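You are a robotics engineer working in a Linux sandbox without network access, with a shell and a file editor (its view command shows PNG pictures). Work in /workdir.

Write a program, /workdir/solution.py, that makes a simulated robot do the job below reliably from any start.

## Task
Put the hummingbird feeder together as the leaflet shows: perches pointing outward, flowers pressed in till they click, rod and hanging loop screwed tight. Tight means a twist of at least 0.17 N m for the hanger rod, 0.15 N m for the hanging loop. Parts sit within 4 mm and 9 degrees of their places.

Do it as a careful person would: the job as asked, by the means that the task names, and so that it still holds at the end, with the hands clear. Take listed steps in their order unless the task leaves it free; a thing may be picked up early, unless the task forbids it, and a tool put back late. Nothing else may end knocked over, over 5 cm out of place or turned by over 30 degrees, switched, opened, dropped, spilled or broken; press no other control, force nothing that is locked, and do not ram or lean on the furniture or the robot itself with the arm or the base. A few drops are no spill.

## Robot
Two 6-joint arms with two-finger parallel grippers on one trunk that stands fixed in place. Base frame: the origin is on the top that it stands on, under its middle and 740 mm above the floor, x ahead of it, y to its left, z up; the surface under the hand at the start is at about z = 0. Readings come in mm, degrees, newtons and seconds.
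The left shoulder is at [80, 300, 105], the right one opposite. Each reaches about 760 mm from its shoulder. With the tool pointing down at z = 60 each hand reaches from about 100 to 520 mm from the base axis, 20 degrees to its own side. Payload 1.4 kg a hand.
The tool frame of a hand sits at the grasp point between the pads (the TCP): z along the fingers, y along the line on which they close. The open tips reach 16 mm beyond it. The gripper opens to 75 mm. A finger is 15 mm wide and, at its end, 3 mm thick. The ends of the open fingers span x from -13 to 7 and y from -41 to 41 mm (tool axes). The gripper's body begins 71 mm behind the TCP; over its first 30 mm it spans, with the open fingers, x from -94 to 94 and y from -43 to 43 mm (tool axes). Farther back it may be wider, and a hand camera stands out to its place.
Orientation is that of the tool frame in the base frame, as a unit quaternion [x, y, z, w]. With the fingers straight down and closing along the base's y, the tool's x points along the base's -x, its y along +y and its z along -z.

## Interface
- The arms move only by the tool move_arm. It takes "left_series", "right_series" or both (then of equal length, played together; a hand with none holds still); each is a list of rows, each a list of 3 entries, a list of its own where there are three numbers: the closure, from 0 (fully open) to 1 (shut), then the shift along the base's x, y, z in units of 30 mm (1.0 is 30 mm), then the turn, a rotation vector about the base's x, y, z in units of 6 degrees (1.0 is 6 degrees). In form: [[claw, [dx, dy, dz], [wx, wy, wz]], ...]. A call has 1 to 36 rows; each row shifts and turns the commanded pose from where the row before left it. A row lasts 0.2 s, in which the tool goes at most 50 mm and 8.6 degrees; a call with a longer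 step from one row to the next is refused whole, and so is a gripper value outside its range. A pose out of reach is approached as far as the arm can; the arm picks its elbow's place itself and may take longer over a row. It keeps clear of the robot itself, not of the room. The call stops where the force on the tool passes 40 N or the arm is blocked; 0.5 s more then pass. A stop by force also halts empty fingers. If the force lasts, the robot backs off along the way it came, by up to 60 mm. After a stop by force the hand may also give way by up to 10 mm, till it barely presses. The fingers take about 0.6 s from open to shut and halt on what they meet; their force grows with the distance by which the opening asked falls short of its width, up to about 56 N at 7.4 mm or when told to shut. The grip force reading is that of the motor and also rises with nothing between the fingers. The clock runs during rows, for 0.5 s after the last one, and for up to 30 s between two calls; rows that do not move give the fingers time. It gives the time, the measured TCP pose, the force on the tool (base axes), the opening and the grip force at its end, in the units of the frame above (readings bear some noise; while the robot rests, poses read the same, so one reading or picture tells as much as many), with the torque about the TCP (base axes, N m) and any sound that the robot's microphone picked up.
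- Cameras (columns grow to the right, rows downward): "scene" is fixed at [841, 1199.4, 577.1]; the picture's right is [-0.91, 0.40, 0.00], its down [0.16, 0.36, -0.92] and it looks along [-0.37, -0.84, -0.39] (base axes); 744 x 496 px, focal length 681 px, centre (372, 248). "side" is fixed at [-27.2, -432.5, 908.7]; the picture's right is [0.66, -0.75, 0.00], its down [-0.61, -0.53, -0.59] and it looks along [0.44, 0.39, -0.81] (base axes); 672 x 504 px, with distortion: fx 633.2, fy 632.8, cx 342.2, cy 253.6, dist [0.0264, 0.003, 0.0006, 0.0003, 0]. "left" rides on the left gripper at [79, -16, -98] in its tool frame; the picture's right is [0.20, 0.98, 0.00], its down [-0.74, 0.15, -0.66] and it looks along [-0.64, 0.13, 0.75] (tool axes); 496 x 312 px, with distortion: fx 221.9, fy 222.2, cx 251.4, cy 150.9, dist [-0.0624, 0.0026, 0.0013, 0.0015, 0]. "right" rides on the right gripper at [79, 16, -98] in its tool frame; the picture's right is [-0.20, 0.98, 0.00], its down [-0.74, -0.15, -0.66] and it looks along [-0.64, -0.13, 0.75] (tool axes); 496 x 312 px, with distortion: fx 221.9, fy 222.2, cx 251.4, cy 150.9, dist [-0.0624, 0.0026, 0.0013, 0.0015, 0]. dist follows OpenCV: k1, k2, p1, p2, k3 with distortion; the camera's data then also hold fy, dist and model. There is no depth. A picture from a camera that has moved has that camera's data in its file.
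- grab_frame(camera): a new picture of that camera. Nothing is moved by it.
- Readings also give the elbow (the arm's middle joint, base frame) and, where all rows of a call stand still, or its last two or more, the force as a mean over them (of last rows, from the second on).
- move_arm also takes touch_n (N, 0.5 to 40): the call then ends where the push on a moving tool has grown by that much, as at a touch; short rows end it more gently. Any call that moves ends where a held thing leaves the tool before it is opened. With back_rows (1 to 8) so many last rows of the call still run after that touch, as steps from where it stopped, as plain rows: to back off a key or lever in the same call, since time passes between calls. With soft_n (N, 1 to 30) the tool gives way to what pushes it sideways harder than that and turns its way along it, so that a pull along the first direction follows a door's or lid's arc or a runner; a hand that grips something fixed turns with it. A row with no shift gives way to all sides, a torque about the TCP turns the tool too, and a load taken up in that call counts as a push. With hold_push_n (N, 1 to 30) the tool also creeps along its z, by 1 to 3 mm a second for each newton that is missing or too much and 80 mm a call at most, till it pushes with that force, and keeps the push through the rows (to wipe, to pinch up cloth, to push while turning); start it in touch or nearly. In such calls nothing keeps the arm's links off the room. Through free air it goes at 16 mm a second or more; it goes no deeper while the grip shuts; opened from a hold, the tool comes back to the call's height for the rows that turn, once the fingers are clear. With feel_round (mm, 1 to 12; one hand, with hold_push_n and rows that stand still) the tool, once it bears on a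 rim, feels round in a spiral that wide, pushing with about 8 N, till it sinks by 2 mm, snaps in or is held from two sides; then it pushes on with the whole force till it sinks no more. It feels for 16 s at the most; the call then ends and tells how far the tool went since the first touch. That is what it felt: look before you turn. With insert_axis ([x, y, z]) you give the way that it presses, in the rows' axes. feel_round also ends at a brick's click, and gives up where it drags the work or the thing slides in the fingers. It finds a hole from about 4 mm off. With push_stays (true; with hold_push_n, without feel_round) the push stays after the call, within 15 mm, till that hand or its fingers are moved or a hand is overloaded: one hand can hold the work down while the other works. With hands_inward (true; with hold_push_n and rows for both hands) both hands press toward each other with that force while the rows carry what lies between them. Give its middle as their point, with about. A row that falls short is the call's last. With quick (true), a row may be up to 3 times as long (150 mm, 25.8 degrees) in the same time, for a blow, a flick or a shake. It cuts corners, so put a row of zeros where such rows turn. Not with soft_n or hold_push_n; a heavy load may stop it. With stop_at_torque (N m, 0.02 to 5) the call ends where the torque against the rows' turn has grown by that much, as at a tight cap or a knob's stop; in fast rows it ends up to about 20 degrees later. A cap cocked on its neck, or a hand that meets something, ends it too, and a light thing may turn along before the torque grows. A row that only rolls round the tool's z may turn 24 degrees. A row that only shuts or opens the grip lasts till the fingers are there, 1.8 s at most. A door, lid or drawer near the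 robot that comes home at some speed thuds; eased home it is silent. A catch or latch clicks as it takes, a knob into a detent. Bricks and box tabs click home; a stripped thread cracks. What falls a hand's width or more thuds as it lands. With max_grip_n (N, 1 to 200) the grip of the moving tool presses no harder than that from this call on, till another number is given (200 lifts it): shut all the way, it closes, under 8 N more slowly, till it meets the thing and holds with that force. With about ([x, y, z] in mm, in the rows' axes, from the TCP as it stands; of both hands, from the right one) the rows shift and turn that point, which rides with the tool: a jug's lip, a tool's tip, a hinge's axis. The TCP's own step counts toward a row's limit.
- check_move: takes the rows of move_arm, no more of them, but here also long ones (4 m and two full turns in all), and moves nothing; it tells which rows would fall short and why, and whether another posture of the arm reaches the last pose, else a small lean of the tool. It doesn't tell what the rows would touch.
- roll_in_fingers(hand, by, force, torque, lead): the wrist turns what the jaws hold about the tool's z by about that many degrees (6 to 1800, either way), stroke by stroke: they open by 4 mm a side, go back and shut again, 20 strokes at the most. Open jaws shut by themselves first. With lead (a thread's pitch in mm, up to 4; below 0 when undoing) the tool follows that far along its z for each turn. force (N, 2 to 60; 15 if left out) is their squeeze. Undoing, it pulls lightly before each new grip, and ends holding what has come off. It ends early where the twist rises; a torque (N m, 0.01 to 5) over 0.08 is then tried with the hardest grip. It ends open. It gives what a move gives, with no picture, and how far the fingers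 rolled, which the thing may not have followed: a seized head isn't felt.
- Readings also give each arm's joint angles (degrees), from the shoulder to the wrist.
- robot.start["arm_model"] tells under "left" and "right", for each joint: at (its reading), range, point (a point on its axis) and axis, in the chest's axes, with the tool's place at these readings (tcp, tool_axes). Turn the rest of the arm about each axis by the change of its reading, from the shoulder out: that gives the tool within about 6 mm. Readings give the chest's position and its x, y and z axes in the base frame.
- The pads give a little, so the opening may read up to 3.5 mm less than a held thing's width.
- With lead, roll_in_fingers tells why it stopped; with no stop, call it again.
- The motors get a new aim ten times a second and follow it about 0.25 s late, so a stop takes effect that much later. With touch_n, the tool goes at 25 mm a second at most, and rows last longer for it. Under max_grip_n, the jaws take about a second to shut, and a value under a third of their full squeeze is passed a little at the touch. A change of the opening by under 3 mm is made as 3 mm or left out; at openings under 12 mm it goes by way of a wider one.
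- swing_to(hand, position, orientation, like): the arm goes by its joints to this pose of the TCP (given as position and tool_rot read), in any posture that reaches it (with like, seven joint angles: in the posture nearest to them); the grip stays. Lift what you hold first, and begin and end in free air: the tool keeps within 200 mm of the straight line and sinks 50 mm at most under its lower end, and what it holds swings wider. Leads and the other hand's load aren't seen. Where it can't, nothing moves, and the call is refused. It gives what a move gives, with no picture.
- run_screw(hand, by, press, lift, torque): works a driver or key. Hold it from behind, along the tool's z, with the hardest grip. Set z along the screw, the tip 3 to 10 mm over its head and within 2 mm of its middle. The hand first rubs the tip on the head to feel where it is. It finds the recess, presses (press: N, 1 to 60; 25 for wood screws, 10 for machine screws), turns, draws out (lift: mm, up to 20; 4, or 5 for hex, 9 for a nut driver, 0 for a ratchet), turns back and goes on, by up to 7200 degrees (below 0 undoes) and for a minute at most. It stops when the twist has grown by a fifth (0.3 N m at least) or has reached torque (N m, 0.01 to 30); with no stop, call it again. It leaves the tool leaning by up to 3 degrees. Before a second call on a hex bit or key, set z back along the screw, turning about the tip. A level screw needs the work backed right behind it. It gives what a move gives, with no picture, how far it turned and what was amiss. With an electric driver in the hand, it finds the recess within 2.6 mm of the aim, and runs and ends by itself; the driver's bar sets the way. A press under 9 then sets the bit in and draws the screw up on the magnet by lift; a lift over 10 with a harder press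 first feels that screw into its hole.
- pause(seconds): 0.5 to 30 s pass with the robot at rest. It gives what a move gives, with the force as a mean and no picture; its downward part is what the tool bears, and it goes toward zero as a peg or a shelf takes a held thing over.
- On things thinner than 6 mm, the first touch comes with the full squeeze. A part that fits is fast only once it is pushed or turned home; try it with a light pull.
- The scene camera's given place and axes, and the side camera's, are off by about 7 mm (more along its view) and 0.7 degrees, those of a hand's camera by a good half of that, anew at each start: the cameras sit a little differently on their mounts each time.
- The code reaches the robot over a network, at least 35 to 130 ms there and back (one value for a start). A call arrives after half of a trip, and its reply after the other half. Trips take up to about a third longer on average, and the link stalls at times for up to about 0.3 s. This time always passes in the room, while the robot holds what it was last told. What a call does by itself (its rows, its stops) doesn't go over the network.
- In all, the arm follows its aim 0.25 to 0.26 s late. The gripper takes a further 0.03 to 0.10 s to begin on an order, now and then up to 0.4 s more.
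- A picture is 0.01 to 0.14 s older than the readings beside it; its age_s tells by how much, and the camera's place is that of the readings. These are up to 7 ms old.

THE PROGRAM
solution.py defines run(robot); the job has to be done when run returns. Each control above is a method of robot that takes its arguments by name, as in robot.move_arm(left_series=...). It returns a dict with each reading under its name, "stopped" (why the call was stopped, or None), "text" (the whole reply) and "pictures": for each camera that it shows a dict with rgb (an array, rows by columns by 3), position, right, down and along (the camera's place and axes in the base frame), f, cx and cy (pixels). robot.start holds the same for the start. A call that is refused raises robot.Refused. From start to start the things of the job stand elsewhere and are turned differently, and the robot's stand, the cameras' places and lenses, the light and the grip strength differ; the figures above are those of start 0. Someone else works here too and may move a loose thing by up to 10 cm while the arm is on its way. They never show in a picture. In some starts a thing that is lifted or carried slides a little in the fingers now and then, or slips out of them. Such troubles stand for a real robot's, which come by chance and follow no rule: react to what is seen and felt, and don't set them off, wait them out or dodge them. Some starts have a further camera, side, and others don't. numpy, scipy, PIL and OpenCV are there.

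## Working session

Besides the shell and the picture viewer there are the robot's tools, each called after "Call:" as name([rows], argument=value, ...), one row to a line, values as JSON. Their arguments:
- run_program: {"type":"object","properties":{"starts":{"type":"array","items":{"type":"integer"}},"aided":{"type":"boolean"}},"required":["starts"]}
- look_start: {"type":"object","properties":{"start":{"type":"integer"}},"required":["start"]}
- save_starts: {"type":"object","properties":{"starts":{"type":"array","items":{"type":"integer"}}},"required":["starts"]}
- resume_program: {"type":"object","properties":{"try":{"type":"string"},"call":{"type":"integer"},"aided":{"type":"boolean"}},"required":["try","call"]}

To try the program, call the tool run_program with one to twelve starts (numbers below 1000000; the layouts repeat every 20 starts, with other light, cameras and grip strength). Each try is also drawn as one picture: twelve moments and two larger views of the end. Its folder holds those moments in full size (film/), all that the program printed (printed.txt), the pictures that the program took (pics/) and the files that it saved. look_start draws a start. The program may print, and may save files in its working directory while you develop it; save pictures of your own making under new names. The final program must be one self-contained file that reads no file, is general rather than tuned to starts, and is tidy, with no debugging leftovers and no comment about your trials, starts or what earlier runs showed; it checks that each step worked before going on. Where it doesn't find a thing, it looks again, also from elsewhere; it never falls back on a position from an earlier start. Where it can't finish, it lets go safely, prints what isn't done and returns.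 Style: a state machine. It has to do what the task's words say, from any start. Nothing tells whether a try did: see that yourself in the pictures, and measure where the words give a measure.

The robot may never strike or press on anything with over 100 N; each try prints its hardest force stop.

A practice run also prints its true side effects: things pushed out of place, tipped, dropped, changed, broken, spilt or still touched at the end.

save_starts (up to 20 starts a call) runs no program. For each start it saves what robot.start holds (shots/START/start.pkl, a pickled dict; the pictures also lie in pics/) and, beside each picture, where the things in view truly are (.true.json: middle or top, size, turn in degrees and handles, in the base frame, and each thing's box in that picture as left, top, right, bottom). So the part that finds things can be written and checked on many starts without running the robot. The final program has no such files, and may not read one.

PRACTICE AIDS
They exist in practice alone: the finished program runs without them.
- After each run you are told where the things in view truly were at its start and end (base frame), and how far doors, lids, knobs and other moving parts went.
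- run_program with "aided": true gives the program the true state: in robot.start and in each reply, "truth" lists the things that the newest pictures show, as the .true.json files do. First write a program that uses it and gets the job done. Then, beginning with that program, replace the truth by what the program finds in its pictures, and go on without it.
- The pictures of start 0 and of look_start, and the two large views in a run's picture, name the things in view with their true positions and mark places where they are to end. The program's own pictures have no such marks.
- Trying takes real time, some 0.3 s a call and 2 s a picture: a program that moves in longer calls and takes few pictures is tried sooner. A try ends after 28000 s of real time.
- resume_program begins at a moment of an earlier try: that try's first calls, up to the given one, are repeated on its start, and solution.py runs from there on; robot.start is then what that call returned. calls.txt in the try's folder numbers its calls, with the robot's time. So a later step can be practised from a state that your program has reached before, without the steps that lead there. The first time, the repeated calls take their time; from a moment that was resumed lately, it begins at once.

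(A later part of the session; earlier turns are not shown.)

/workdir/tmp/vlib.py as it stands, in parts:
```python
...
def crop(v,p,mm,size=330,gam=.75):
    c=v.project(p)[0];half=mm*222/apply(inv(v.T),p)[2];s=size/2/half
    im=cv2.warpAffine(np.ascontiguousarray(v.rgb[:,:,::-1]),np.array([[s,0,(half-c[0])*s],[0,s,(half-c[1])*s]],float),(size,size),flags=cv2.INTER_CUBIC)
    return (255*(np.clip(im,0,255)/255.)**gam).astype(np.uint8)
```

```bash
cd /workdir && python tmp/brief.py 048_start2 048_start8 048_start12 048_start13 048_start14 048_start17 | cut -c1-330
```

```text
== 048_start2

73 basin l lay w14 c2.7 t15/15:
95 perch l mount w13.3 c1.4 t0/0: Lhh[11.6] p3=1.6
123 perch r mount w13.3 c1.9 t21/14: Lhh[9.8] p3=1.0
150 perch l mount w13.3 c2.5 t14/23: Lhhh[11.4] p3=1.1
186 perch l mount w13.3 c5.7 t22/14:
189 perch l lay w13.3 c4.7 t6/7: S
213 perch r mount w13.3 c1.9 t21/14: Lhhh[16.0]h[10.2] p3=1.9
253 cover r mount w33.5 c1.1 t7/7: Lhh[10.6] p3=2.2
281 flower l mount w30 c1.3 t7/7: Lh[4.8] p3=0.4 p9=-0.4 <snap> p16=-0.9
308 flower r mount w30 c1.4 t14/14: Lh[5.0] p3=1.8 p9=1.3 <snap> p16=0.8
334 flower l mount w30 c1.5 t14/15: Lh[4.8] p3=1.6 p9=1.3 <snap> p16=0.3
362 flower r mount w30 c1.5 t14/14: Lh[5.3] p3=1.2 p9=0.4 <snap> p16=-0.1
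387 rod r mount w5.5 c1.7 t22/22: Lh[0.8] p3=1.1 Tsssssssssssssssssssssssssssssss| 178:-0.04 174:0.02| {rod-basin 250 loop-rod 353 basin 34}
579 moat r mount w49.4 c1.6 t22/22: LWh[24.8] p3=-0.7
608 loop r mount w19.7 c7.2 t42/59:
612 loop r mount w19.7 c7.7 t44/59: LWh[8.2]h[8.2]h[0.2] p3=0.6 Tsssssss| T 18:-0.05 13:0.01 -7:0.36 {rod-basin 243 loop-rod 257 basin 34} I end call 712 t 1526 cpu 59 wall 1586 mem 486
== 048_start8
 S S S
104 basin l lay w14 c2.6 t14/14:
126 perch l mount w13.3 c1.8 t22/15: Lhh[8.9] p3=1.2
153 perch l mount w13.3 c1.9 t22/15: Lh[10.4] p3=1.4
178 perch l lay w13.3 c4.9 t21/22: S
200 perch l mount w13.3 c2.0 t22/14: Lhh[11.3] p3=5.4
230 perch l lay w5.7 c16.3 t9/63: S S S
282 perch r mount w13.3 c2.2 t15/22: Lh[9.5] p3=3.3
305 cover r mount w33.5 c1.1 t15/15: Lhh[20.2]h[8.6] p3=3.4
341 flower l mount w30 c1.2 t7/7: Lh[3.0] p3=0.2 p9=-0.1 p16=0.3h <snap> P10
376 flower l mount w30 c1.4 t14/14: Lh[3.1] p3=0.8 <snap> p9=-0.5
399 flower l mount w30 c1.4 t14/14: Lh[2.3] p3=1.1 p9=0.3 <snap> p16=0.7
424 flower l mount w30 c1.6 t14/15: Lh[4.5] p3=1.8 p9=1.0 <snap> p16=0.8
451 rod r mount w5.5 c1.9 t22/22: !!(the fingers did not close on the rod as they should @455) R
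467 rod r mount w5.5 c1.9 t22/22: !!(the fingers did not close on the rod as they should @470) R
481 rod r mount w5.5 c1.9 t22/22: Lh[2.5] p3=0.4 Tsssssssssssssssssssssssssssssssssssss| 180:-0.02 176:0.03| {rod-basin 64 loop-rod 188 basin -147}
702 moat r mount w49.4 c2.4 t18/22: LWhh[22.0] p3=-0.7
743 loop r lay w19.7 c15.0 t11/13: S
768 loop l mount w19.7 c7.5 t43/60: LWhhh[2.3] p3=1.4 Tsssssss| T 93:-0.07 88:0.05| {rod-basin 50 loop-rod 154 basin -147} I end call 872 t 1960 cpu 101 wall 1938 mem 589
== 048_start12
 S
76 basin l lay w14 c6.1 t14/14:
98 perch l mount w13.3 c1.8 t14/15: Lhhh[15.3]~8.5 p3=0.5
135 perch l mount w13.3 c2.5 t23/14: Lh[11.1] p3=1.8
157 perch l mount w13.3 c4.3 t0/36: Lhhh[10.5] p3=4.5
192 perch l lay w5.7 c14.3 t28/39: S
215 perch l mount w13.3 c2.3 t20/15: Lh[10.6] p3=2.4
239 cover l mount w33.5 c1.0 t15/14: Lh[20.1]hhh[12.4] p3=2.3
286 flower l mount w30 c1.2 t7/7: Lh[4.7] p3=1.2 p9=1.1 p16=0.2 <snap>
309 flower l mount w30 c1.4 t14/14: Lh[2.8] p3=1.8 p9=1.9 p16=2.1h <snap> P10
343 flower l mount w30 c1.5 t14/14: Lh[5.8] p3=4.3 p9=4.5 p16=4.4~3.3h P10 <snap> P16
381 flower l mount w30 c6.3 t8/44: L !!(the flower is not seen well in the fingers @392) R S
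411 flower r mount w30 c1.3 t7/7: Lh[4.7] p3=1.6 <snap> p9=0.7
441 rod r mount w5.5 c2.2 t22/22: Lhh[0.8] p3=1.4 Tsssssssssssssssssssssssssssssss| 78:-0.05 74:0.05| {rod-basin 179 loop-rod 63 basin 84}
641 moat r mount w49.4 c2.4 t22/22: LWhhh[31.3]h[26.3] p3=-0.3
694 loop r mount w19.7 c7.7 t42/60: LWh[2.6] p3=1.1 Tsssssss| T 20:0.01 14:0.05| {rod-basin 175 loop-rod 284 basin 84} I end call 787 t 1700 cpu 70 wall 1704 mem 483
== 048_start13
 S
79 basin r lay w14 c7.5 t7/7:
100 perch r mount w13.3 c2.2 t27/7: Lhhh[9.3] p3=0.3
129 perch r mount w13.3 c2.9 t13/22: Lhhh[16.3]h[12.1] p3=1.3
164 perch l lay w13.3 c4.5 t22/22: S
188 perch r mount w13.3 c2.0 t21/15: Lhh[9.9] p3=1.9
217 perch l lay w13.3 c7.0 t22/22: S
241 perch r mount w13.3 c2.4 t21/15: Lhh[15.6]hh[14.6]~10.3 p3=2.0
285 cover r mount w33.5 c0.9 t7/7: Lh[11.1] p3=2.2
307 flower l mount w30 c1.3 t7/7: Lhh[4.2] p3=0.3 <snap> p9=-0.5
342 flower r mount w30 c1.3 t7/7: Lhh[3.7] p3=1.7 <snap> p9=0.7
373 flower r mount w30 c1.4 t14/14: Lh[4.1] p3=1.0 p9=0.2 <snap> p16=-0.5
400 flower l mount w30 c3.7 t13/29: Lh !!(the flower is not seen well in the fingers @413) R S
434 flower r mount w30 c1.4 t7/7: Lh[4.5] p3=1.5 p9=1.1 <snap> p16=0.5
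461 rod r mount w5.5 c1.8 t22/22: Lhh[2.3] p3=1.1 Tsssssssss| -170:-0.04 -173:0.07 -202:0.41 {rod-basin 31 loop-rod 244 basin -86}
565 moat r mount w49.4 c1.7 t22/21: LWhh[24.6] p3=0.5
598 loop r mount w19.7 c6.9 t42/59: L !!(the right arm was stopped: stopped in row 27 (right hand): the held thing left the tool; t @610) R S
624 loop r mount w19.7 c7.5 t43/59: LWhhh[4.4] p3=0.7 Tsssssss| T 22:0.00 17:0.02 -2:0.38 {rod-basin 27 loop-rod 57 basin -86} I end call 731 t 1605 cpu 75 wall 1559 mem 482
== 048_start14

71 basin l lay w14 c7.2 t15/15:
92 perch l mount w13.3 c1.9 t22/14: Lhh[9.3] p3=0.7
128 perch l mount w13.3 c2.5 t14/22: Lhh[15.5]h[11.9] p3=1.3
158 perch l mount w13.3 c2.7 t24/15: Lhh[7.7] p3=0.6
185 perch l mount w13.3 c4.3 t30/7: !!(the fingers did not close on the perch as they should @188) R
200 perch l mount w13.3 c3.9 t29/7: !!(the perch is not as it was seen @200) R S
214 perch l lay w5.7 c34.8 t22/56: S
238 perch r lay w5.7 c15.1 t38/48: S
260 perch r mount w13.3 c2.0 t22/15: Lhh[11.0] p3=0.6
283 cover r mount w33.5 c1.1 t14/14: !!(the right arm was stopped: stopped in row 9 (right hand): the held thing left the tool; th @286) R S
304 cover r mount w33.5 c1.1 t14/14: Lh[11.4] p3=2.2
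330 flower l mount w30 c1.2 t7/7: Lh[2.6] p3=1.2 <snap> p9=-0.2
355 flower l mount w30 c1.2 t7/7: L !!(the left arm was stopped: stopped in row 5 (left hand): the held thing left the tool; the  @366) R S
380 flower l mount w30 c1.2 t7/7: Lhh[3.4] p3=0.9 p9=0.1 <snap> p16=-1.0
409 flower l mount w30 c1.4 t14/14: Lhh[4.8] p3=-0.0 p9=-0.1 <snap> p16=-1.0
439 flower l mount w30 c3.3 t19/30: L Lhh[12.2]h[3.7] p3=2.8 p9=2.8 p16=2.6 !!(the flower did not go home @471) R LWh[3.5] p3=1.4 p9=1.5 p16=1.2 !!(the flower did not go home @491) R Lh[12.0]h[4.3] p3=2.5 p9=2.5 p16=2.5 !!(the flower did not go home @512) R LWh[3.8] p3=1.4 p9=1.4 p16=1.2h <snap> P10
547 rod r mount w5.5 c2.1 t22/22: Lh[3.1] p3=0.7 Tssssssssssssssssssssss| 65:-0.04 60:0.03 32:0.42 {rod-basin 285 loop-rod 60 basin 6}
700 moat r mount w49.4 c2.0 t22/22: Lhh[32.2]h[23.8] p3=0.8
737 loop r lay w5.1 c22.8 t2/6: S
762 loop l mount w19.7 c7.4 t42/60: LWhh[7.9]hh[3.0] p3=3.7~3.4~3.8 Tsssssss| -17:-0.05 -23:0.03| {rod-basin 275 loop-rod 26 basin 7} I end call 880 t 1803 cpu 75 wall 1806 mem 485
== 048_start17

71 basin l lay w14 c2.6 t7/7:
92 perch l mount w13.3 c3.6 t23/0: Lhh[9.9] p3=1.0
118 perch l mount w13.3 c3.7 t6/29: Lh[14.7]~8.5 p3=4.6
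143 perch l mount w13.3 c4.3 t7/29: Lh[10.6] p3=5.7~4.6
168 perch l lay w13.3 c5.8 t7/7: S
191 perch r mount w13.3 c2.7 t14/22: Lhhh[16.4]hh[12.0] p3=2.3
230 cover r mount w33.5 c1.1 t14/14: Lh[9.1] p3=2.8
254 flower l mount w30 c1.2 t7/7: Lh[3.8] p3=0.8 p9=0.1 <snap> p16=-0.5
278 flower l mount w30 c1.4 t14/15: Lh[3.3] p3=2.0 p9=2.0 p16=1.9h <snap> P10
318 flower l mount w30 c1.4 t15/14: Lhh[3.1] p3=1.6 p9=1.4 <snap> p16=0.6
343 flower l mount w30 c1.7 t17/22: Lhh[4.6] p3=4.7 p9=4.7 p16=5.2~4.3~4.4h <snap> P10
382 rod r mount w5.5 c1.8 t22/22: Lhhh[8.0]h[2.0] p3=1.3 Tsssssssssssssssssssssssssssss| 69:-0.01 65:0.03 36:0.33 {rod-basin 348 loop-rod 53 basin -61}
581 moat r mount w49.4 c1.8 t22/22: LWhh[26.5] p3=0.5
622 loop r mount w19.7 c8.1 t43/59: LWh[0.7] p3=-0.3 Tsssssss| 92:-0.03 87:0.05| {rod-basin 339 loop-rod 141 basin -61} I end call 711 t 1601 cpu 59 wall 1656 mem 486
```

```bash
cd /workdir && sec(){ awk -v a=$2 -v b=$3 '$2=="call"{c=$3} c>=a&&c<=b' runs/$1/log.txt | cut -c1-170; }; echo "sec(){ awk -v a=\$2 -v b=\$3 '\$2==\"call\"{c=\$3} c>=a&&c<=b' /workdir/runs/\$1/log.txt | cut -c1-170; }" > tmp/sec.sh; sec 048_start8 451 492; echo; sec 048_start12 381 400
```

```text
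choose_part call 451 t 1019
  plan rod [ 470. -111.   66.] [-0. -0.  1.] right mount w 5.5 cost 1.9 tilts 22 22 to [271.   9.  60.]
approach call 451 t 1019
   grip 75 -> 75.0 g 0.1
    fit rod v[455] s 0.77 seen 194 d [ 0.5 -0.4  0.6 -0.2 -0.5 -8. ]
grasp call 455 t 1032
   grip 18 -> 17.9 g 0.0
   line err [1.4 1.1 3.2] F [4.  1.7 1.5] 
    fit rod v[458, 455] s 0.81 seen 521 d [ 0.6  0.3 -0.4  0.2 -0.1  0.1]
   line err [ 1.3 -0.1  2. ] F [3.7 1.9 1.2] 
   nod to 96.7 at 94.8 F [-3.3 -1.9 -1.1] 
   grip 0 -> 16.9 g 34.6
  TROUBLE the fingers did not close on the rod as they should
recover call 461 t 1041
   press 0 F [-0.6  0.9  1.7] 
   press 0 F [-2.2 -1.2 -0.4] 
   grip 29 -> 28.9 g 0.1
choose_part call 467 t 1051
  plan rod [ 469. -110.   65.] [ 0. -0.  1.] right mount w 5.5 cost 1.9 tilts 22 22 to [271.   9.  60.]
approach call 467 t 1051
   grip 75 -> 75.0 g 0.0
    fit rod v[470] s 0.87 seen 221 d [ 0.7  0.6 -1.7  0.3  0.6  4.3]
grasp call 470 t 1054
   grip 18 -> 17.7 g 0.1
   line err [-1.5 -0.2  1.8] F [4.  2.2 1.5] 
    fit rod v[473, 470] s 0.90 seen 568 d [-0.6  0.2  1.2  0.3  0.2  0.3]
   line err [-1.   0.1 -2.6] F [1.  0.2 1.7] 
   grip 0 -> 16.9 g 35.4
  TROUBLE the fingers did not close on the rod as they should
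recover call 475 t 1062
   press 0 F [ 1.  -1.3  2.1] 
   press 0 F [2.2 1.1 1.5] 
   grip 29 -> 28.9 g 0.0
choose_part call 481 t 1072
  plan rod [ 470. -110.   64.] [ 0. -0.  1.] right mount w 5.5 cost 1.9 tilts 22 22 to [271.   9.  60.]
approach call 481 t 1072
   grip 75 -> 75.0 g 0.1
    fit rod v[484] s 0.88 seen 209 d [ 0.5  0.3 -0.1  0.2  0.1 -2.2]
grasp call 484 t 1075
   grip 18 -> 16.9 g 0.0
   line err [-1.9  0.8  0.7] F [3.7 1.3 1.3] 
    fit rod v[487, 484] s 0.87 seen 553 d [-0.5 -0.4  0.  -0.2  0.2 -2.7]
   line err [-0.7 -0.5  0.4] F [ 0.1 -0.   1.4] 
   grip 0 -> 4.6 g 32.7
   line err [-3.1 -1.6 -4.2] F [-3.9 -2.1 -2.7] 
    fit rod v[491] s 0.95 seen 277 d [ 0.3  0.1 -1.   0.1 -0.2 -2.1]
line_up call 491 t 1085
    fit asm v[493] s 0.85 seen 962 d [-0.2 -0.3  0.1  0.3 -0.2  0.3]
    fit rod v[493] s 0.77 seen 273 d [-1.2 -0.6  1.1  0.4 -0.9 -0.2]
   rel [-2.1 -1.3 23.3] [-0.5  0.2 -0.5] miss [-2.5 -2.6]

choose_part call 381 t 804
  plan flower [408. 392.  11.] [-0.75  0.13  0.64] left mount w 30 cost 6.3 tilts 8 44 to [296.  -3.  29.]
approach call 381 t 804
   grip 75 -> 74.9 g 0.1
    fit flower v[384] s 0.83 seen 144 d [-0.7 -0.8  1.2  2.5 -2.1  3.3]
grasp call 384 t 809
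   grip 42 -> 41.9 g 0.0
   line err [0.7 3.1 1.4] F [3.7 1.  0.2] 
    fit flower v[387, 384] s 0.75 seen 303 d [-1.3 -0.6  3.5  1.6  0.3  0.9]
   line err [-1.   2.3  2.7] F [0.8 0.1 3.5] 
   nod to 18.8 at 21.5 F [-2.6 -0.6  2.1] 
   grip 0 -> 29.8 g 45.9
   line err [-0.6  0.5 -1.3] F [ 0.1  0.7 -1.3] 
    fit flower v[392] s 0.61 seen 172 d [ 1.2  0.4 -2.  -2.  -5.9 -1.4]
    fit flower v[392] s 0.62 seen 159 d [ 2.2  1.6 -2.8  0.5 -5.9  1. ]
    fit flower v[392] s 0.61 seen 174 d [-0.4  0.7 -1.6 -4.9  8.9  0.7]
    fit flower v[392] s 0.44 seen 141 d [  7.    5.1 -11.1  -2.3   7.1   5. ]
    fit flower v[392] s 0.57 seen 168 d [-5.5 -0.9 -1.4 -9.8 29.4  1.5]
    fit flower v[392] s 0.57 seen 136 d [  8.3   6.2 -15.3   2.7  -0.    5.4]
line_up call 392 t 821
    fit asm v[394] s 0.76 seen 1722 d [ 0.3  0.6  0.5 -0.2 -0.3 -1. ]
    fit asm v[394] s 0.80 seen 1070 d [ 0.  -0.1 -0.   0.1  0.  -0.7]
    fit flower v[394] s 0.15 seen 175 d [ 3.7  0.1 -2.8  0.8  5.   0.3]
    fit flower v[394] s 0.16 seen 172 d [ 6.7 -0.5 -4.2 -1.9  5.2 -2.7]
    fit flower v[394] s 0.17 seen 172 d [ 4.9  2.6 -3.9 -0.6 19.8 -0.9]
    fit flower v[394] s 0.41 seen 154 d [ 0.5  1.6 -0.7 -0.7  1.7  2. ]
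    fit flower v[394] s 0.13 seen 184 d [ 3.8 -0.5 -3.1 -1.5 -2.9  1.9]
    fit flower v[394] s 0.08 seen 124 d [ 3.8 -0.8 -2.3 -2.5  0.6  3. ]
  TROUBLE the flower is not seen well in the fingers
recover call 394 t 827
   press 0 F [ 0.3 -0.2 -0.1] 
   press 0 F [0.9 1.1 1.1] 
lay_down call 398 t 833
    fit flower v[400] s 0.58 seen 180 d [ 0.4 -3.  -1.6 -1.  -1.3  1.6]
    fit flower v[400] s 0.52 seen 165 d [ 1.2 -5.6 -3.6 -0.7  2.4 -3.3]
    fit flower v[400] s 0.58 seen 166 d [ 0.6 -1.6 -5.8 15.4  2.4 -3.4]
    fit flower v[400] s 0.73 seen 202 d [ 0.8 -1.5 -0.9  0.   3.6 -4.8]
   line err [ 1.3 -1.7  0.7] F [ 0.6 -2.2 -0.3] 
   nod to 0.0 at 0.8 F [-0.9  1.4  0.7] 
   grip 54 -> 53.8 g 0.0
  truth [169.0, -61.0, 11.0] -154.0 0 mine [164.9 -52.8  11.6] 
```

```bash
cd /workdir && . tmp/sec.sh; cat tmp/show.py; python tmp/show.py 048_start12 387 400 o 1; sec 048_start13 400 416 | grep -v "line err"
```

```text
# show.py RUN a b [out] [zoom]: the raw hand pictures of calls a..b
import sys,glob,os,pickle,cv2,numpy as np
run,a,b=sys.argv[1],int(sys.argv[2]),int(sys.argv[3]);out=sys.argv[4] if len(sys.argv)>4 else 'tmp/o.png';z=float(sys.argv[5]) if len(sys.argv)>5 else 1
P=sorted([x for x in glob.glob(f'/workdir/runs/{run}/pics/*.png') if int(os.path.basename(x).split('_')[0])>0],key=lambda x:int(os.path.basename(x).split('_')[0]))
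G=[int(l.split()[0]) for l in open(f'/workdir/runs/{run}/calls.txt') if 'grab_frame' in l][-len(P):]
L=[]
for n,f in zip(G,P):
    if a<=n<=b:
        im=cv2.resize(cv2.imread(f),(int(496*z),int(312*z)),interpolation=cv2.INTER_CUBIC);cv2.putText(im,'%d %s'%(n,f.split('_')[-1][:-4]),(4,14),0,.5,(0,0,255),1);L.append(im)
c=min(len(L),max(1,int(3/z)))
while len(L)%c: L.append(0*L[0])
cv2.imwrite(out,np.vstack([np.hstack(L[i:i+c]) for i in range(0,len(L),c)]));print(len(L))
choose_part call 400 t 840
  plan flower [396. 232.   9.] [-0.64 -0.15  0.76] left mount w 30 cost 3.7 tilts 13 29 to [ 194. -111.   28.]
approach call 400 t 840
   grip 75 -> 75.0 g 0.0
    fit flower v[404] s 0.93 seen 162 d [ 0.2  0.2  0.8 -0.8  0.9  1.8]
grasp call 404 t 852
   grip 42 -> 41.9 g 0.0
    fit flower v[407, 404] s 0.84 seen 369 d [-0.9 -0.4  3.8  0.8  1.5  0.8]
   grip 0 -> 29.4 g 47.1
    fit flower v[411] s 0.87 seen 187 d [ 0.4 -0.5 -0.4  0.  -0.2 -0.1]
line_up call 411 t 862
    fit asm v[413] s 0.70 seen 1596 d [ 1.2  0.6  0.5 -0.1 -0.1  0.4]
    fit asm v[413] s 0.78 seen 1050 d [-0.2 -0.1  0.1 -0.1 -0.  -0.2]
    fit flower v[413] s 0.58 seen 184 d [ 2.3 -1.  -1.1 -0.2 -1.2  0.6]
    fit flower v[413] s 0.59 seen 176 d [ 2.6 -0.9 -1.7 -0.2 -1.2  0.3]
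    fit flower v[413] s 0.60 seen 183 d [ 0.2  0.8 -4.6  6.8 13.4  1. ]
    fit flower v[413] s 0.31 seen 172 d [  8.   -1.7  -3.3  -4.1 -11.5   3.4]
    fit flower v[413] s 0.50 seen 188 d [-2.   1.4 -6.5 15.3 31.7 -0.9]
    fit flower v[413] s 0.22 seen 162 d [ 6.1 -2.6 -3.2  3.8  9.3  5.3]
   rel [ 0.5  0.7 27.9] [ 0.4 -1.2  0.3] miss [0.5 2.7]
enter call 413 t 868
   hover miss [-0.  -0.3] n 415  h 18.5
    fit asm v[416] s 0.69 seen 1548 d [-1.4 -0.6 -0.3 -0.   0.1  0. ]
    fit asm v[416] s 0.76 seen 1098 d [-0.3 -0.   0.1 -0.1 -0.1 -0. ]
    fit flower v[416] s 0.49 seen 186 d [ 0.7 -0.3 -0.4 -0.3 -0.1 -0. ]
    fit flower v[416] s 0.49 seen 185 d [ 0.7  0.1 -0.7  0.4 -0.2  0.1]
    fit flower v[416] s 0.47 seen 184 d [-1.7  1.6 -3.7  7.3 14.3 -0.1]
    fit flower v[416] s 0.19 seen 177 d [ 9.  -2.1 -6.3 -1.4 -3.2  6.4]
    fit flower v[416] s 0.40 seen 185 d [-3.8  2.  -5.7 15.9 31.8 -2.9]
    fit flower v[416] s 0.33 seen 169 d [ 5.6 -2.1 -3.5  0.5  3.9  3.5]
  TROUBLE the flower is not seen well in the fingers
recover call 416 t 872
   press 0 F [ 0.   0.1 -0.5] 
   press 0 F [-0.2 -0.1 -0.2] Traceback (most recent call last):
  File "/workdir/tmp/show.py", line 12, in <module>
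    cv2.imwrite(out,np.vstack([np.hstack(L[i:i+c]) for i in range(0,len(L),c)]));print(len(L))
    ~~~~~~~~~~~^^^^^^^^^^^^^^^^^^^^^^^^^^^^^^^^^^^^^^^^^^^^^^^^^^^^^^^^^^^^^^^^^
cv2.error: OpenCV(4.12.0) /io/opencv/modules/imgcodecs/src/loadsave.cpp:1051: error: (-2:Unspecified error) could not find a writer for the specified extension in function 'imwrite_'
```

View /workdir/tmp/o.png

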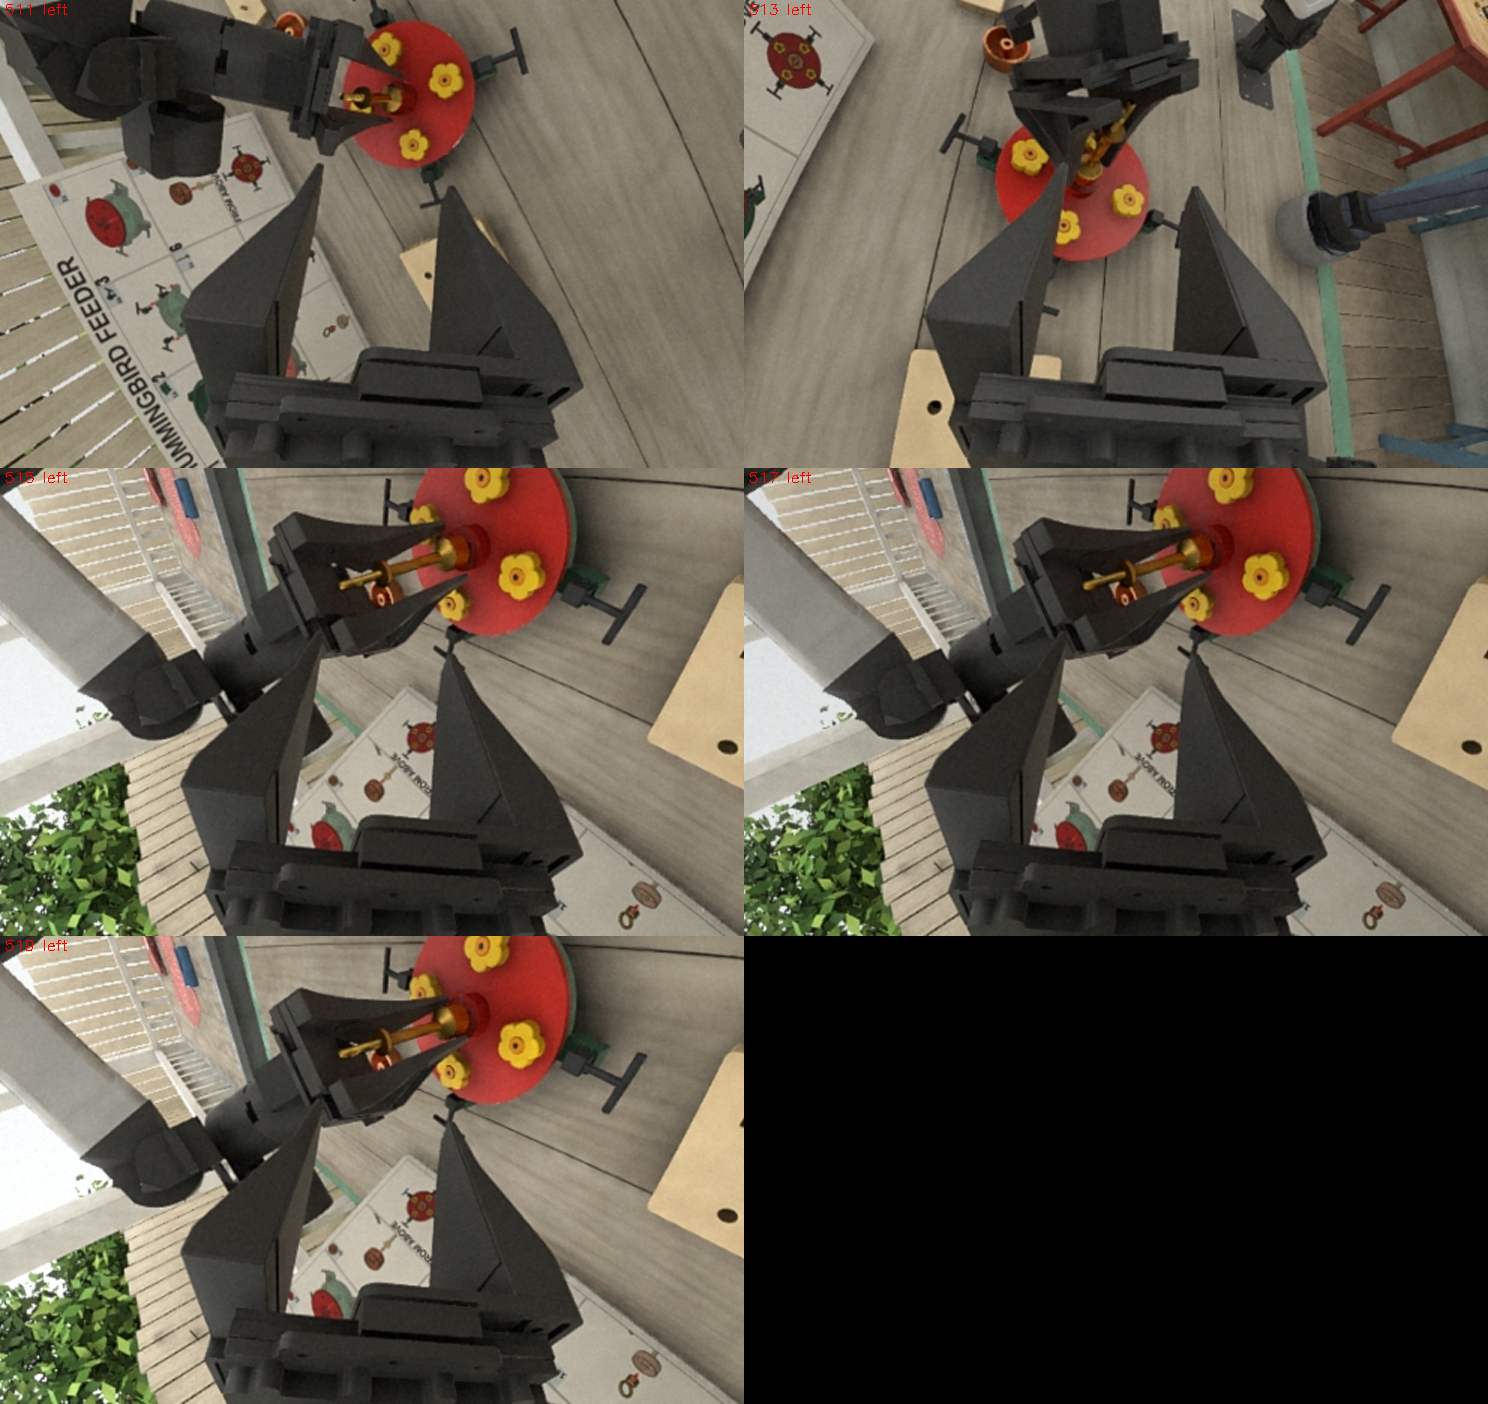

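```bash
cd /workdir && cat > tmp/crop.py <<'PY'
# crop.py RUN:n ... -> tmp/o.png, the middle of hand pictures, enlarged
import sys,glob,os,cv2,numpy as np
L=[]
for a in sys.argv[1:]:
    run,n=a.split(':');n=int(n)
    P=sorted([x for x in glob.glob(f'/workdir/runs/{run}/pics/*.png') if int(os.path.basename(x).split('_')[0])>0],key=lambda x:int(os.path.basename(x).split('_')[0]))
    G=[int(l.split()[0]) for l in open(f'/workdir/runs/{run}/calls.txt') if 'grab_frame' in l][-len(P):]
    im=cv2.imread(P[G.index(n)])[70:230,170:330];im=cv2.resize(im,(360,360),interpolation=cv2.INTER_CUBIC);cv2.putText(im,a,(4,14),0,.5,(0,0,255),1);L.append(im)
c=min(len(L),4)
while len(L)%c: L.append(0*L[0])
cv2.imwrite('/workdir/tmp/o.png',np.vstack([np.hstack(L[i:i+c]) for i in range(0,len(L),c)]))
PY
python tmp/crop.py 048_start12:392 048_start12:394 048_start13:413 048_start13:416; . tmp/sec.sh; sec 048_start14 439 545 | grep -v "line err\|fit asm\|press 0"
```

```text
choose_part call 439 t 859
  plan flower [431. 463.  10.] [ 0.06 -0.71  0.7 ] left mount w 30 cost 3.3 tilts 19 30 to [149.  43.  30.]
approach call 439 t 859
   grip 75 -> 74.9 g 0.0
    fit flower v[442] s 0.89 seen 148 d [-0.1 -0.1  0.4 -2.9 -0.5 -2.3]
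grasp call 442 t 866
   grip 42 -> 42.2 g 0.1
    fit flower v[445, 442] s 0.80 seen 322 d [-0.6 -0.9  3.3 -1.3  1.2 -0.1]
   grip 0 -> 29.6 g 47.4
    fit flower v[449] s 0.84 seen 176 d [-0.4  0.4  2.4  0.7  0.6  0.1]
line_up call 449 t 876
    fit flower v[451] s 0.60 seen 172 d [-1.1  0.6  0.2 -1.2 -1.4  5.4]
    fit flower v[451] s 0.56 seen 166 d [-0.6  0.2  0.7 -0.9 -2.1  6. ]
    fit flower v[451] s 0.58 seen 166 d [-2.6  1.8 -1.5  4.9 12.6  6.2]
    fit flower v[451] s 0.26 seen 162 d [ 1.1 -0.1 -0.6 -0.3 -6.3  5.1]
    fit flower v[451] s 0.58 seen 162 d [-4.7  2.4 -4.4 11.9 31.5  5.8]
    fit flower v[451] s 0.29 seen 142 d [-0.8 -0.4  0.2  2.7  5.5  4.1]
   rel [-0.4 -1.8 29.3] [ 1.4 -1.2  6.2] miss [-2.1  4.5]
line_up call 451 t 883
    fit flower v[453] s 0.60 seen 156 d [-0.2  0.1  0.2  0.3 -0.2  0.6]
    fit flower v[453] s 0.60 seen 158 d [-0.4 -0.2 -0.1  0.4 -0.2  0.3]
    fit flower v[453] s 0.55 seen 165 d [-1.7  1.1 -2.7  6.   9.7 -0.3]
    fit flower v[453] s 0.24 seen 154 d [-0.4 -1.6 -0.3 -2.6 -3.4 -1.5]
    fit flower v[453] s 0.46 seen 210 d [-9.6  5.   2.4 10.2 13.   3.8]
    fit flower v[453] s 0.31 seen 139 d [-1.3  0.  -0.4  0.8  1.   1.5]
   rel [-2.3 -1.7 27.1] [-0.   0.7  0.4] miss [-1.7  6.1]
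enter call 453 t 885
   hover miss [-0.5 -0.4] n 457  h 15.1
    fit flower v[458] s 0.58 seen 151 d [ 0.7 -0.6 -0.2 -1.2 -1.1 -1.7]
    fit flower v[458] s 0.54 seen 152 d [ 0.6 -0.4 -1.4 -1.6 -1.2 -2.4]
    fit flower v[458] s 0.49 seen 148 d [-1.7  0.4 -3.2  5.3 11.7 -3.4]
    fit flower v[458] s 0.17 seen 154 d [ 0.6 -1.3 -0.8 -1.5 -3.9 -0.3]
    fit flower v[458] s 0.52 seen 156 d [-2.5  1.2 -4.9 14.3 25.8 -2.1]
    fit flower v[458] s 0.29 seen 159 d [ 0.7 -0.8 -1.4  0.6  2.5  1.5]
   rel [ 2.   1.  15.1] [ 0.8 -1.4 -0.9] miss [ 0.5 -1.1]
   hover miss [-0.4 -0.3] n 463  h 15.6
    fit flower v[464] s 0.58 seen 149 d [-0.3  0.1  0.2  0.1  0.2 -0.2]
    fit flower v[464] s 0.56 seen 148 d [-0.5  0.5 -1.1  0.1  0.6 -0.2]
    fit flower v[464] s 0.60 seen 154 d [-2.3  1.1 -3.3  7.7 13.9 -1.2]
    fit flower v[464] s 0.11 seen 166 d [-0.7 -1.5 -1.3 -0.2  0.2 -2.3]
    fit flower v[464] s 0.53 seen 148 d [-3.1  1.3 -5.  14.8 27.3 -1.9]
    fit flower v[464] s 0.30 seen 153 d [ 0.8  2.1 -0.5  1.5  2.2  2.9]
   rel [ 1.3 -0.4 15.9] [ 0.2 -1.  -0. ] miss [-0.8  0. ]
   nod to 33.4 at 42.0 F [-1.2  4.2  7.7]  h 12.2
    fit flower v[466] s 0.62 seen 151 d [ 0.9 -0.5 -0.5 -0.8 -1.3 -0.5]
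    fit flower v[466] s 0.65 seen 151 d [ 1.2 -0.2 -1.  -0.8 -1.3 -0.3]
    fit flower v[466] s 0.66 seen 152 d [-1.1  0.6 -2.9  6.9 12.3 -1. ]
    fit flower v[466] s 0.29 seen 168 d [ 1.3 -0.4 -0.  -2.2 -7.9  1.6]
    fit flower v[466] s 0.56 seen 154 d [-3.1  1.7 -5.  16.2 27.1  0.1]
    fit flower v[466] s 0.28 seen 150 d [ 0.5 -0.9 -1.5  1.3  3.   2. ]
   rel [ 0.8  0.2 12.3] [ 0.4 -0.3 -0.4] miss [-0.  -0.4]
enter call 467 t 909
   hover miss [ 0.1 -0.2] n 469  h 14.7
    fit flower v[470] s 0.62 seen 151 d [ 0.4 -0.2 -0.2 -0.  -0.5 -0.2]
    fit flower v[470] s 0.69 seen 154 d [ 0.2  0.1 -1.5  0.1 -0.1 -0.9]
    fit flower v[470] s 0.69 seen 152 d [-2.1  1.  -3.5  7.7 13.6 -1.3]
    fit flower v[470] s 0.38 seen 165 d [ 1.6  0.3  0.  -2.6 -7.5  1.9]
    fit flower v[470] s 0.48 seen 157 d [-2.8  1.3 -4.7 14.4 26.  -0.7]
    fit flower v[470] s 0.28 seen 156 d [ 1.   1.1 -0.5  2.3  3.   3. ]
   rel [ 0.9 -1.8 13.7] [ 0.5 -0.7 -0.4] miss [-2.1  0.1]
   nod to 33.9 at 33.9 F [0.4 1.  0.2]  h 3.7
push_home call 471 t 915
   press 3 F [ 0.2 -0.1  2.9]  h 2.8
   press 9 F [ 0.1 -0.3  8. ]  h 2.8
   press 16 F [ 0.   0.2 15.1]  h 2.6
  TROUBLE the flower did not go home
recover call 475 t 921
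line_up call 480 t 929
    fit flower v[482] s 0.62 seen 155 d [-0.6  0.4  0.3  0.6  1.2  1.3]
    fit flower v[482] s 0.63 seen 155 d [-1.4  0.2 -0.7  0.8  1.7  1.2]
    fit flower v[482] s 0.64 seen 163 d [-3.5  2.1 -2.7  8.4 15.6  1.3]
    fit flower v[482] s 0.43 seen 154 d [ 1.5 -0.9 -0.  -4.2 -7.5  1. ]
    fit flower v[482] s 0.44 seen 199 d [-10.2   5.3   2.9  10.   13.9   5.4]
    fit flower v[482] s 0.30 seen 135 d [ 2.3 -0.5 -1.7 -0.1  4.6 -0. ]
   rel [-1.7 -1.6 29.5] [-0.6  0.1  0.4] miss [-1.9  5.7]
    fit flower v[484] s 0.65 seen 157 d [-0.6  0.4  0.3  0.5  0.8  0.6]
    fit flower v[484] s 0.64 seen 158 d [-0.8  0.1  0.1  0.7  0.8  0.8]
    fit flower v[484] s 0.65 seen 155 d [-2.9  1.9 -1.9  8.1 14.7  1. ]
    fit flower v[484] s 0.29 seen 148 d [ 0.5 -0.2 -0.6 -1.2 -4.   1.4]
    fit flower v[484] s 0.62 seen 162 d [-4.9  2.5 -4.5 16.9 30.1 -1. ]
    fit flower v[484] s 0.30 seen 132 d [ 1.1  0.3 -0.9 -0.2  3.3  0.3]
    fit flower v[485] s 0.90 seen 108 d [ 0.4 -1.2 -0.1 -0.8 -1.7 -1.9]
   cross [-3.2  1.3  2.3] sights [ 0.8 -0.3 -0.6] [-0.7  0.3 -0.7]
   rel [-1.3  1.3 27.1] [-1.1  0.3  0.7] miss [1.  4.4]
enter call 485 t 938
   hover miss [0.2 0.4] n 488  h 13.0
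    fit flower v[489] s 0.53 seen 148 d [-0.3 -0.1  0.1 -0.3  0.3 -0.8]
    fit flower v[489] s 0.54 seen 156 d [-0.2 -1.1 -0.4 -1.3  0.5 -3.5]
    fit flower v[489] s 0.50 seen 154 d [-1.6  0.8 -2.6  5.4  8.6 -1.5]
    fit flower v[489] s 0.17 seen 166 d [ 3.2 -2.8 -3.9 -1.3  0.3 -0.3]
    fit flower v[489] s 0.51 seen 158 d [-3.   1.6 -3.6 11.5 22.8 -0. ]
    fit flower v[489] s 0.31 seen 159 d [-0.3 -0.6 -1.1  0.2  2.9  0.9]
    fit flower v[490] s 0.87 seen 103 d [-1.2 -0.4 -1.6 -1.5  0.6  0.2]
   cross [-2.6  1.3  1.9] sights [ 0.8 -0.3 -0.5] [-0.6  0.3 -0.7]
   rel [ 0.6  0.1 13.7] [ 0.2 -0.9 -0.5] miss [-0.1  0.1]
   nod to 35.6 at 35.4 F [0.1 0.9 0. ]  h 3.5
push_home call 491 t 948
   press 3 F [-0.1 -0.7  2.1]  h 1.4
   press 9 F [-0.4  0.6  7. ]  h 1.5
   press 16 F [-0.3  0.2 16.1]  h 1.2
  TROUBLE the flower did not go home
recover call 495 t 954
line_up call 500 t 962
    fit flower v[503] s 0.54 seen 156 d [-0.1  0.1  0.1 -0.4 -0.1  0.6]
    fit flower v[503] s 0.51 seen 159 d [-0.5 -0.3 -0.1 -0.4  0.1  0.6]
    fit flower v[503] s 0.52 seen 160 d [-2.7  1.5 -3.   7.4 14.1  0.5]
    fit flower v[503] s 0.28 seen 151 d [ 0.7 -1.1 -1.  -2.6 -3.6 -1.5]
    fit flower v[503] s 0.56 seen 171 d [-3.3  2.  -4.6 15.2 26.6  1.1]
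    fit flower v[503] s 0.29 seen 133 d [ 0.3  1.1 -0.3  0.4  2.   1.8]
   rel [-1.6 -2.8 30.9] [ 0.3 -0.3  0.5] miss [-2.9  6. ]
enter call 503 t 970
   hover miss [0.2 0.1] n 505  h 14.8
    fit flower v[506] s 0.55 seen 144 d [ 0.8 -0.5 -0.4  0.1 -0.6 -0.9]
    fit flower v[506] s 0.61 seen 152 d [ 0.9 -0.2 -0.9 -0.3 -0.6 -1.5]
    fit flower v[506] s 0.57 seen 157 d [-1.3  0.1 -3.7  5.8 12.  -4.9]
    fit flower v[506] s 0.16 seen 172 d [-0.7 -0.6 -1.3 -0.7  0.6 -2.2]
    fit flower v[506] s 0.44 seen 152 d [-2.4  1.1 -4.2 12.3 23.6 -1.3]
    fit flower v[506] s 0.25 seen 156 d [ 0.8 -0.9 -1.5  1.4  3.3  2.1]
   rel [ 1.3  0.1 15.1] [ 0.7 -0.5 -0.6] miss [-0.3 -0.3]
   nod to 33.4 at 41.8 F [-1.7  4.2  8.2]  h 12.0
    fit flower v[508] s 0.68 seen 143 d [ 0.6 -0.2 -0.3 -0.  -0.9 -0.2]
    fit flower v[508] s 0.71 seen 152 d [ 0.2  0.3 -0.5 -0.1 -0.6 -0.5]
    fit flower v[508] s 0.70 seen 151 d [-1.9  1.3 -2.5  7.8 13.  -0.3]
    fit flower v[508] s 0.19 seen 156 d [ 0.1 -0.8 -0.9  0.8 -3.2  0.9]
    fit flower v[508] s 0.47 seen 159 d [-3.9  1.9 -3.1 11.8 23.  -0.9]
    fit flower v[508] s 0.34 seen 147 d [ 0.6  1.1 -0.4  1.4  2.6  2.6]
   rel [ 0.4  1.  12. ] [ 0.9  0.3 -0.8] miss [ 0.9 -0.2]
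enter call 509 t 978
   hover miss [ 0.3 -0.2] n 510  h 14.4
    fit flower v[511] s 0.65 seen 151 d [ 0.3 -0.2 -0.2 -0.6 -0.6 -0.5]
    fit flower v[511] s 0.67 seen 148 d [ 0.1 -0.7 -0.4 -0.8 -0.6 -0.8]
    fit flower v[511] s 0.71 seen 154 d [-1.8  0.9 -2.6  7.  13.1 -1.5]
    fit flower v[511] s 0.32 seen 167 d [ 0.6 -1.3  0.3 -3.4 -7.3  0.7]
    fit flower v[511] s 0.51 seen 162 d [-3.7  1.6 -4.2 13.2 26.9 -1.6]
    fit flower v[511] s 0.31 seen 159 d [-1.2 -1.  -0.6  1.4  3.2  1.9]
   rel [ 0.6 -1.1 13.4] [ 0.8 -1.1 -0.5] miss [-1.3  0.2]
   nod to 34.1 at 34.8 F [-0.1  0.8 -0.1]  h 4.3
push_home call 512 t 982
   press 3 F [0.  0.5 2.8]  h 2.5
   press 9 F [ 0.6 -1.2  8.2]  h 2.5
   press 16 F [-0.2 -0.2 15.8]  h 2.5
  TROUBLE the flower did not go home
recover call 516 t 989
line_up call 521 t 997
    fit flower v[523] s 0.65 seen 157 d [-0.6  0.5  0.3  1.   1.4  1.5]
    fit flower v[523] s 0.63 seen 157 d [-1.   0.2  0.1  1.1  1.5  1.5]
    fit flower v[523] s 0.67 seen 163 d [-3.8  2.2 -2.6  8.8 15.9  1.7]
    fit flower v[523] s 0.65 seen 156 d [  1.6   0.1   1.4  -6.  -12.4   1.8]
    fit flower v[523] s 0.42 seen 179 d [-7.5  3.7 -0.7 11.8 21.2  1.3]
    fit flower v[523] s 0.28 seen 135 d [ 1.6  0.2 -1.1  1.   3.7  1. ]
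   rel [-0.7 -0.9 28.9] [-0.7  0.7  0.4] miss [-1.2  4.5]
    fit flower v[525] s 0.65 seen 156 d [-0.8  0.5  0.4  0.7  0.9  0.9]
    fit flower v[525] s 0.61 seen 154 d [-1.3  0.3  0.3  0.9  1.   0.7]
    fit flower v[525] s 0.64 seen 155 d [-3.2  2.1 -1.7  8.5 14.8  1.2]
    fit flower v[525] s 0.46 seen 145 d [ 1.8 -0.8 -0.  -4.3 -9.   1.5]
    fit flower v[525] s 0.64 seen 160 d [-4.6  2.2 -4.4 15.7 29.1 -1.9]
    fit flower v[525] s 0.28 seen 132 d [ 0.7  1.  -0.4  0.6  2.7  1. ]
    fit flower v[526] s 0.84 seen 120 d [ 2.2 -0.7  1.8 -3.2 -1.1 -1. ]
   cross [-3.1  1.4  2.3] sights [ 0.8 -0.3 -0.6] [-0.4  0.4 -0.8]
   rel [-0.6  1.7 26.5] [-1.4  1.   0.7] miss [1.4 3.4]
enter call 526 t 1005
   hover miss [ 0.3 -0.1] n 527  h 15.8
    fit flower v[528] s 0.59 seen 145 d [-0.8  0.3  0.5  0.1  0.4 -0.2]
    fit flower v[528] s 0.56 seen 146 d [-1.4  1.  -0.6  0.7  0.8 -0.1]
    fit flower v[528] s 0.58 seen 147 d [-3.6  1.8 -2.6  8.4 14.6 -0.6]
    fit flower v[528] s 0.59 seen 144 d [  1.1  -0.9   1.8  -7.4 -13.2  -0.1]
    fit flower v[528] s 0.59 seen 152 d [-5.6  2.8 -4.6 18.3 32.4 -0.8]
    fit flower v[528] s 0.33 seen 142 d [ 0.  -0.6 -1.2  0.4  2.   1. ]
    fit flower v[529] s 0.78 seen 115 d [ 2.3 -0.8  1.6 -1.4 -2.9 -2. ]
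   cross [-3.4  1.5  2.3] sights [ 0.8 -0.3 -0.5] [-0.4  0.4 -0.8]
   rel [ 1.8  1.  16.8] [ 0.2 -0.9  0. ] miss [ 0.5 -0.6]
   nod to 36.0 at 36.1 F [-0.3  0.8  0.5]  h 3.8
push_home call 530 t 1010
   press 3 F [ 0.  -0.6  2.2]  h 1.4
   press 9 F [-0.1  0.2  6.9]  h 1.4
   press 16 F [-0.6  0.6 15.9]  h 1.2
   grip 46 -> 46.4 g 0.0
check_part call 537 t 1023
    fit flower v[538] s 0.78 seen 202 d [-0.7  0.7  1.7 -0.3 -0.8 -3.2]
  truth [149.0, 44.0, 41.0] 115.0 0 mine [148.5  41.7  40.8] 
press_flower call 538 t 1023
   grip 0 -> 0.0 g 46.2
   hover miss [-0.1 -0.6] n 542 
   nod to 49.4 at 53.4 F [-0.5  2.   3.2] 
  heard snap
   press 10 F [-0.4 -1.1  8.9] 
   grip 42 -> 42.2 g 0.1
```

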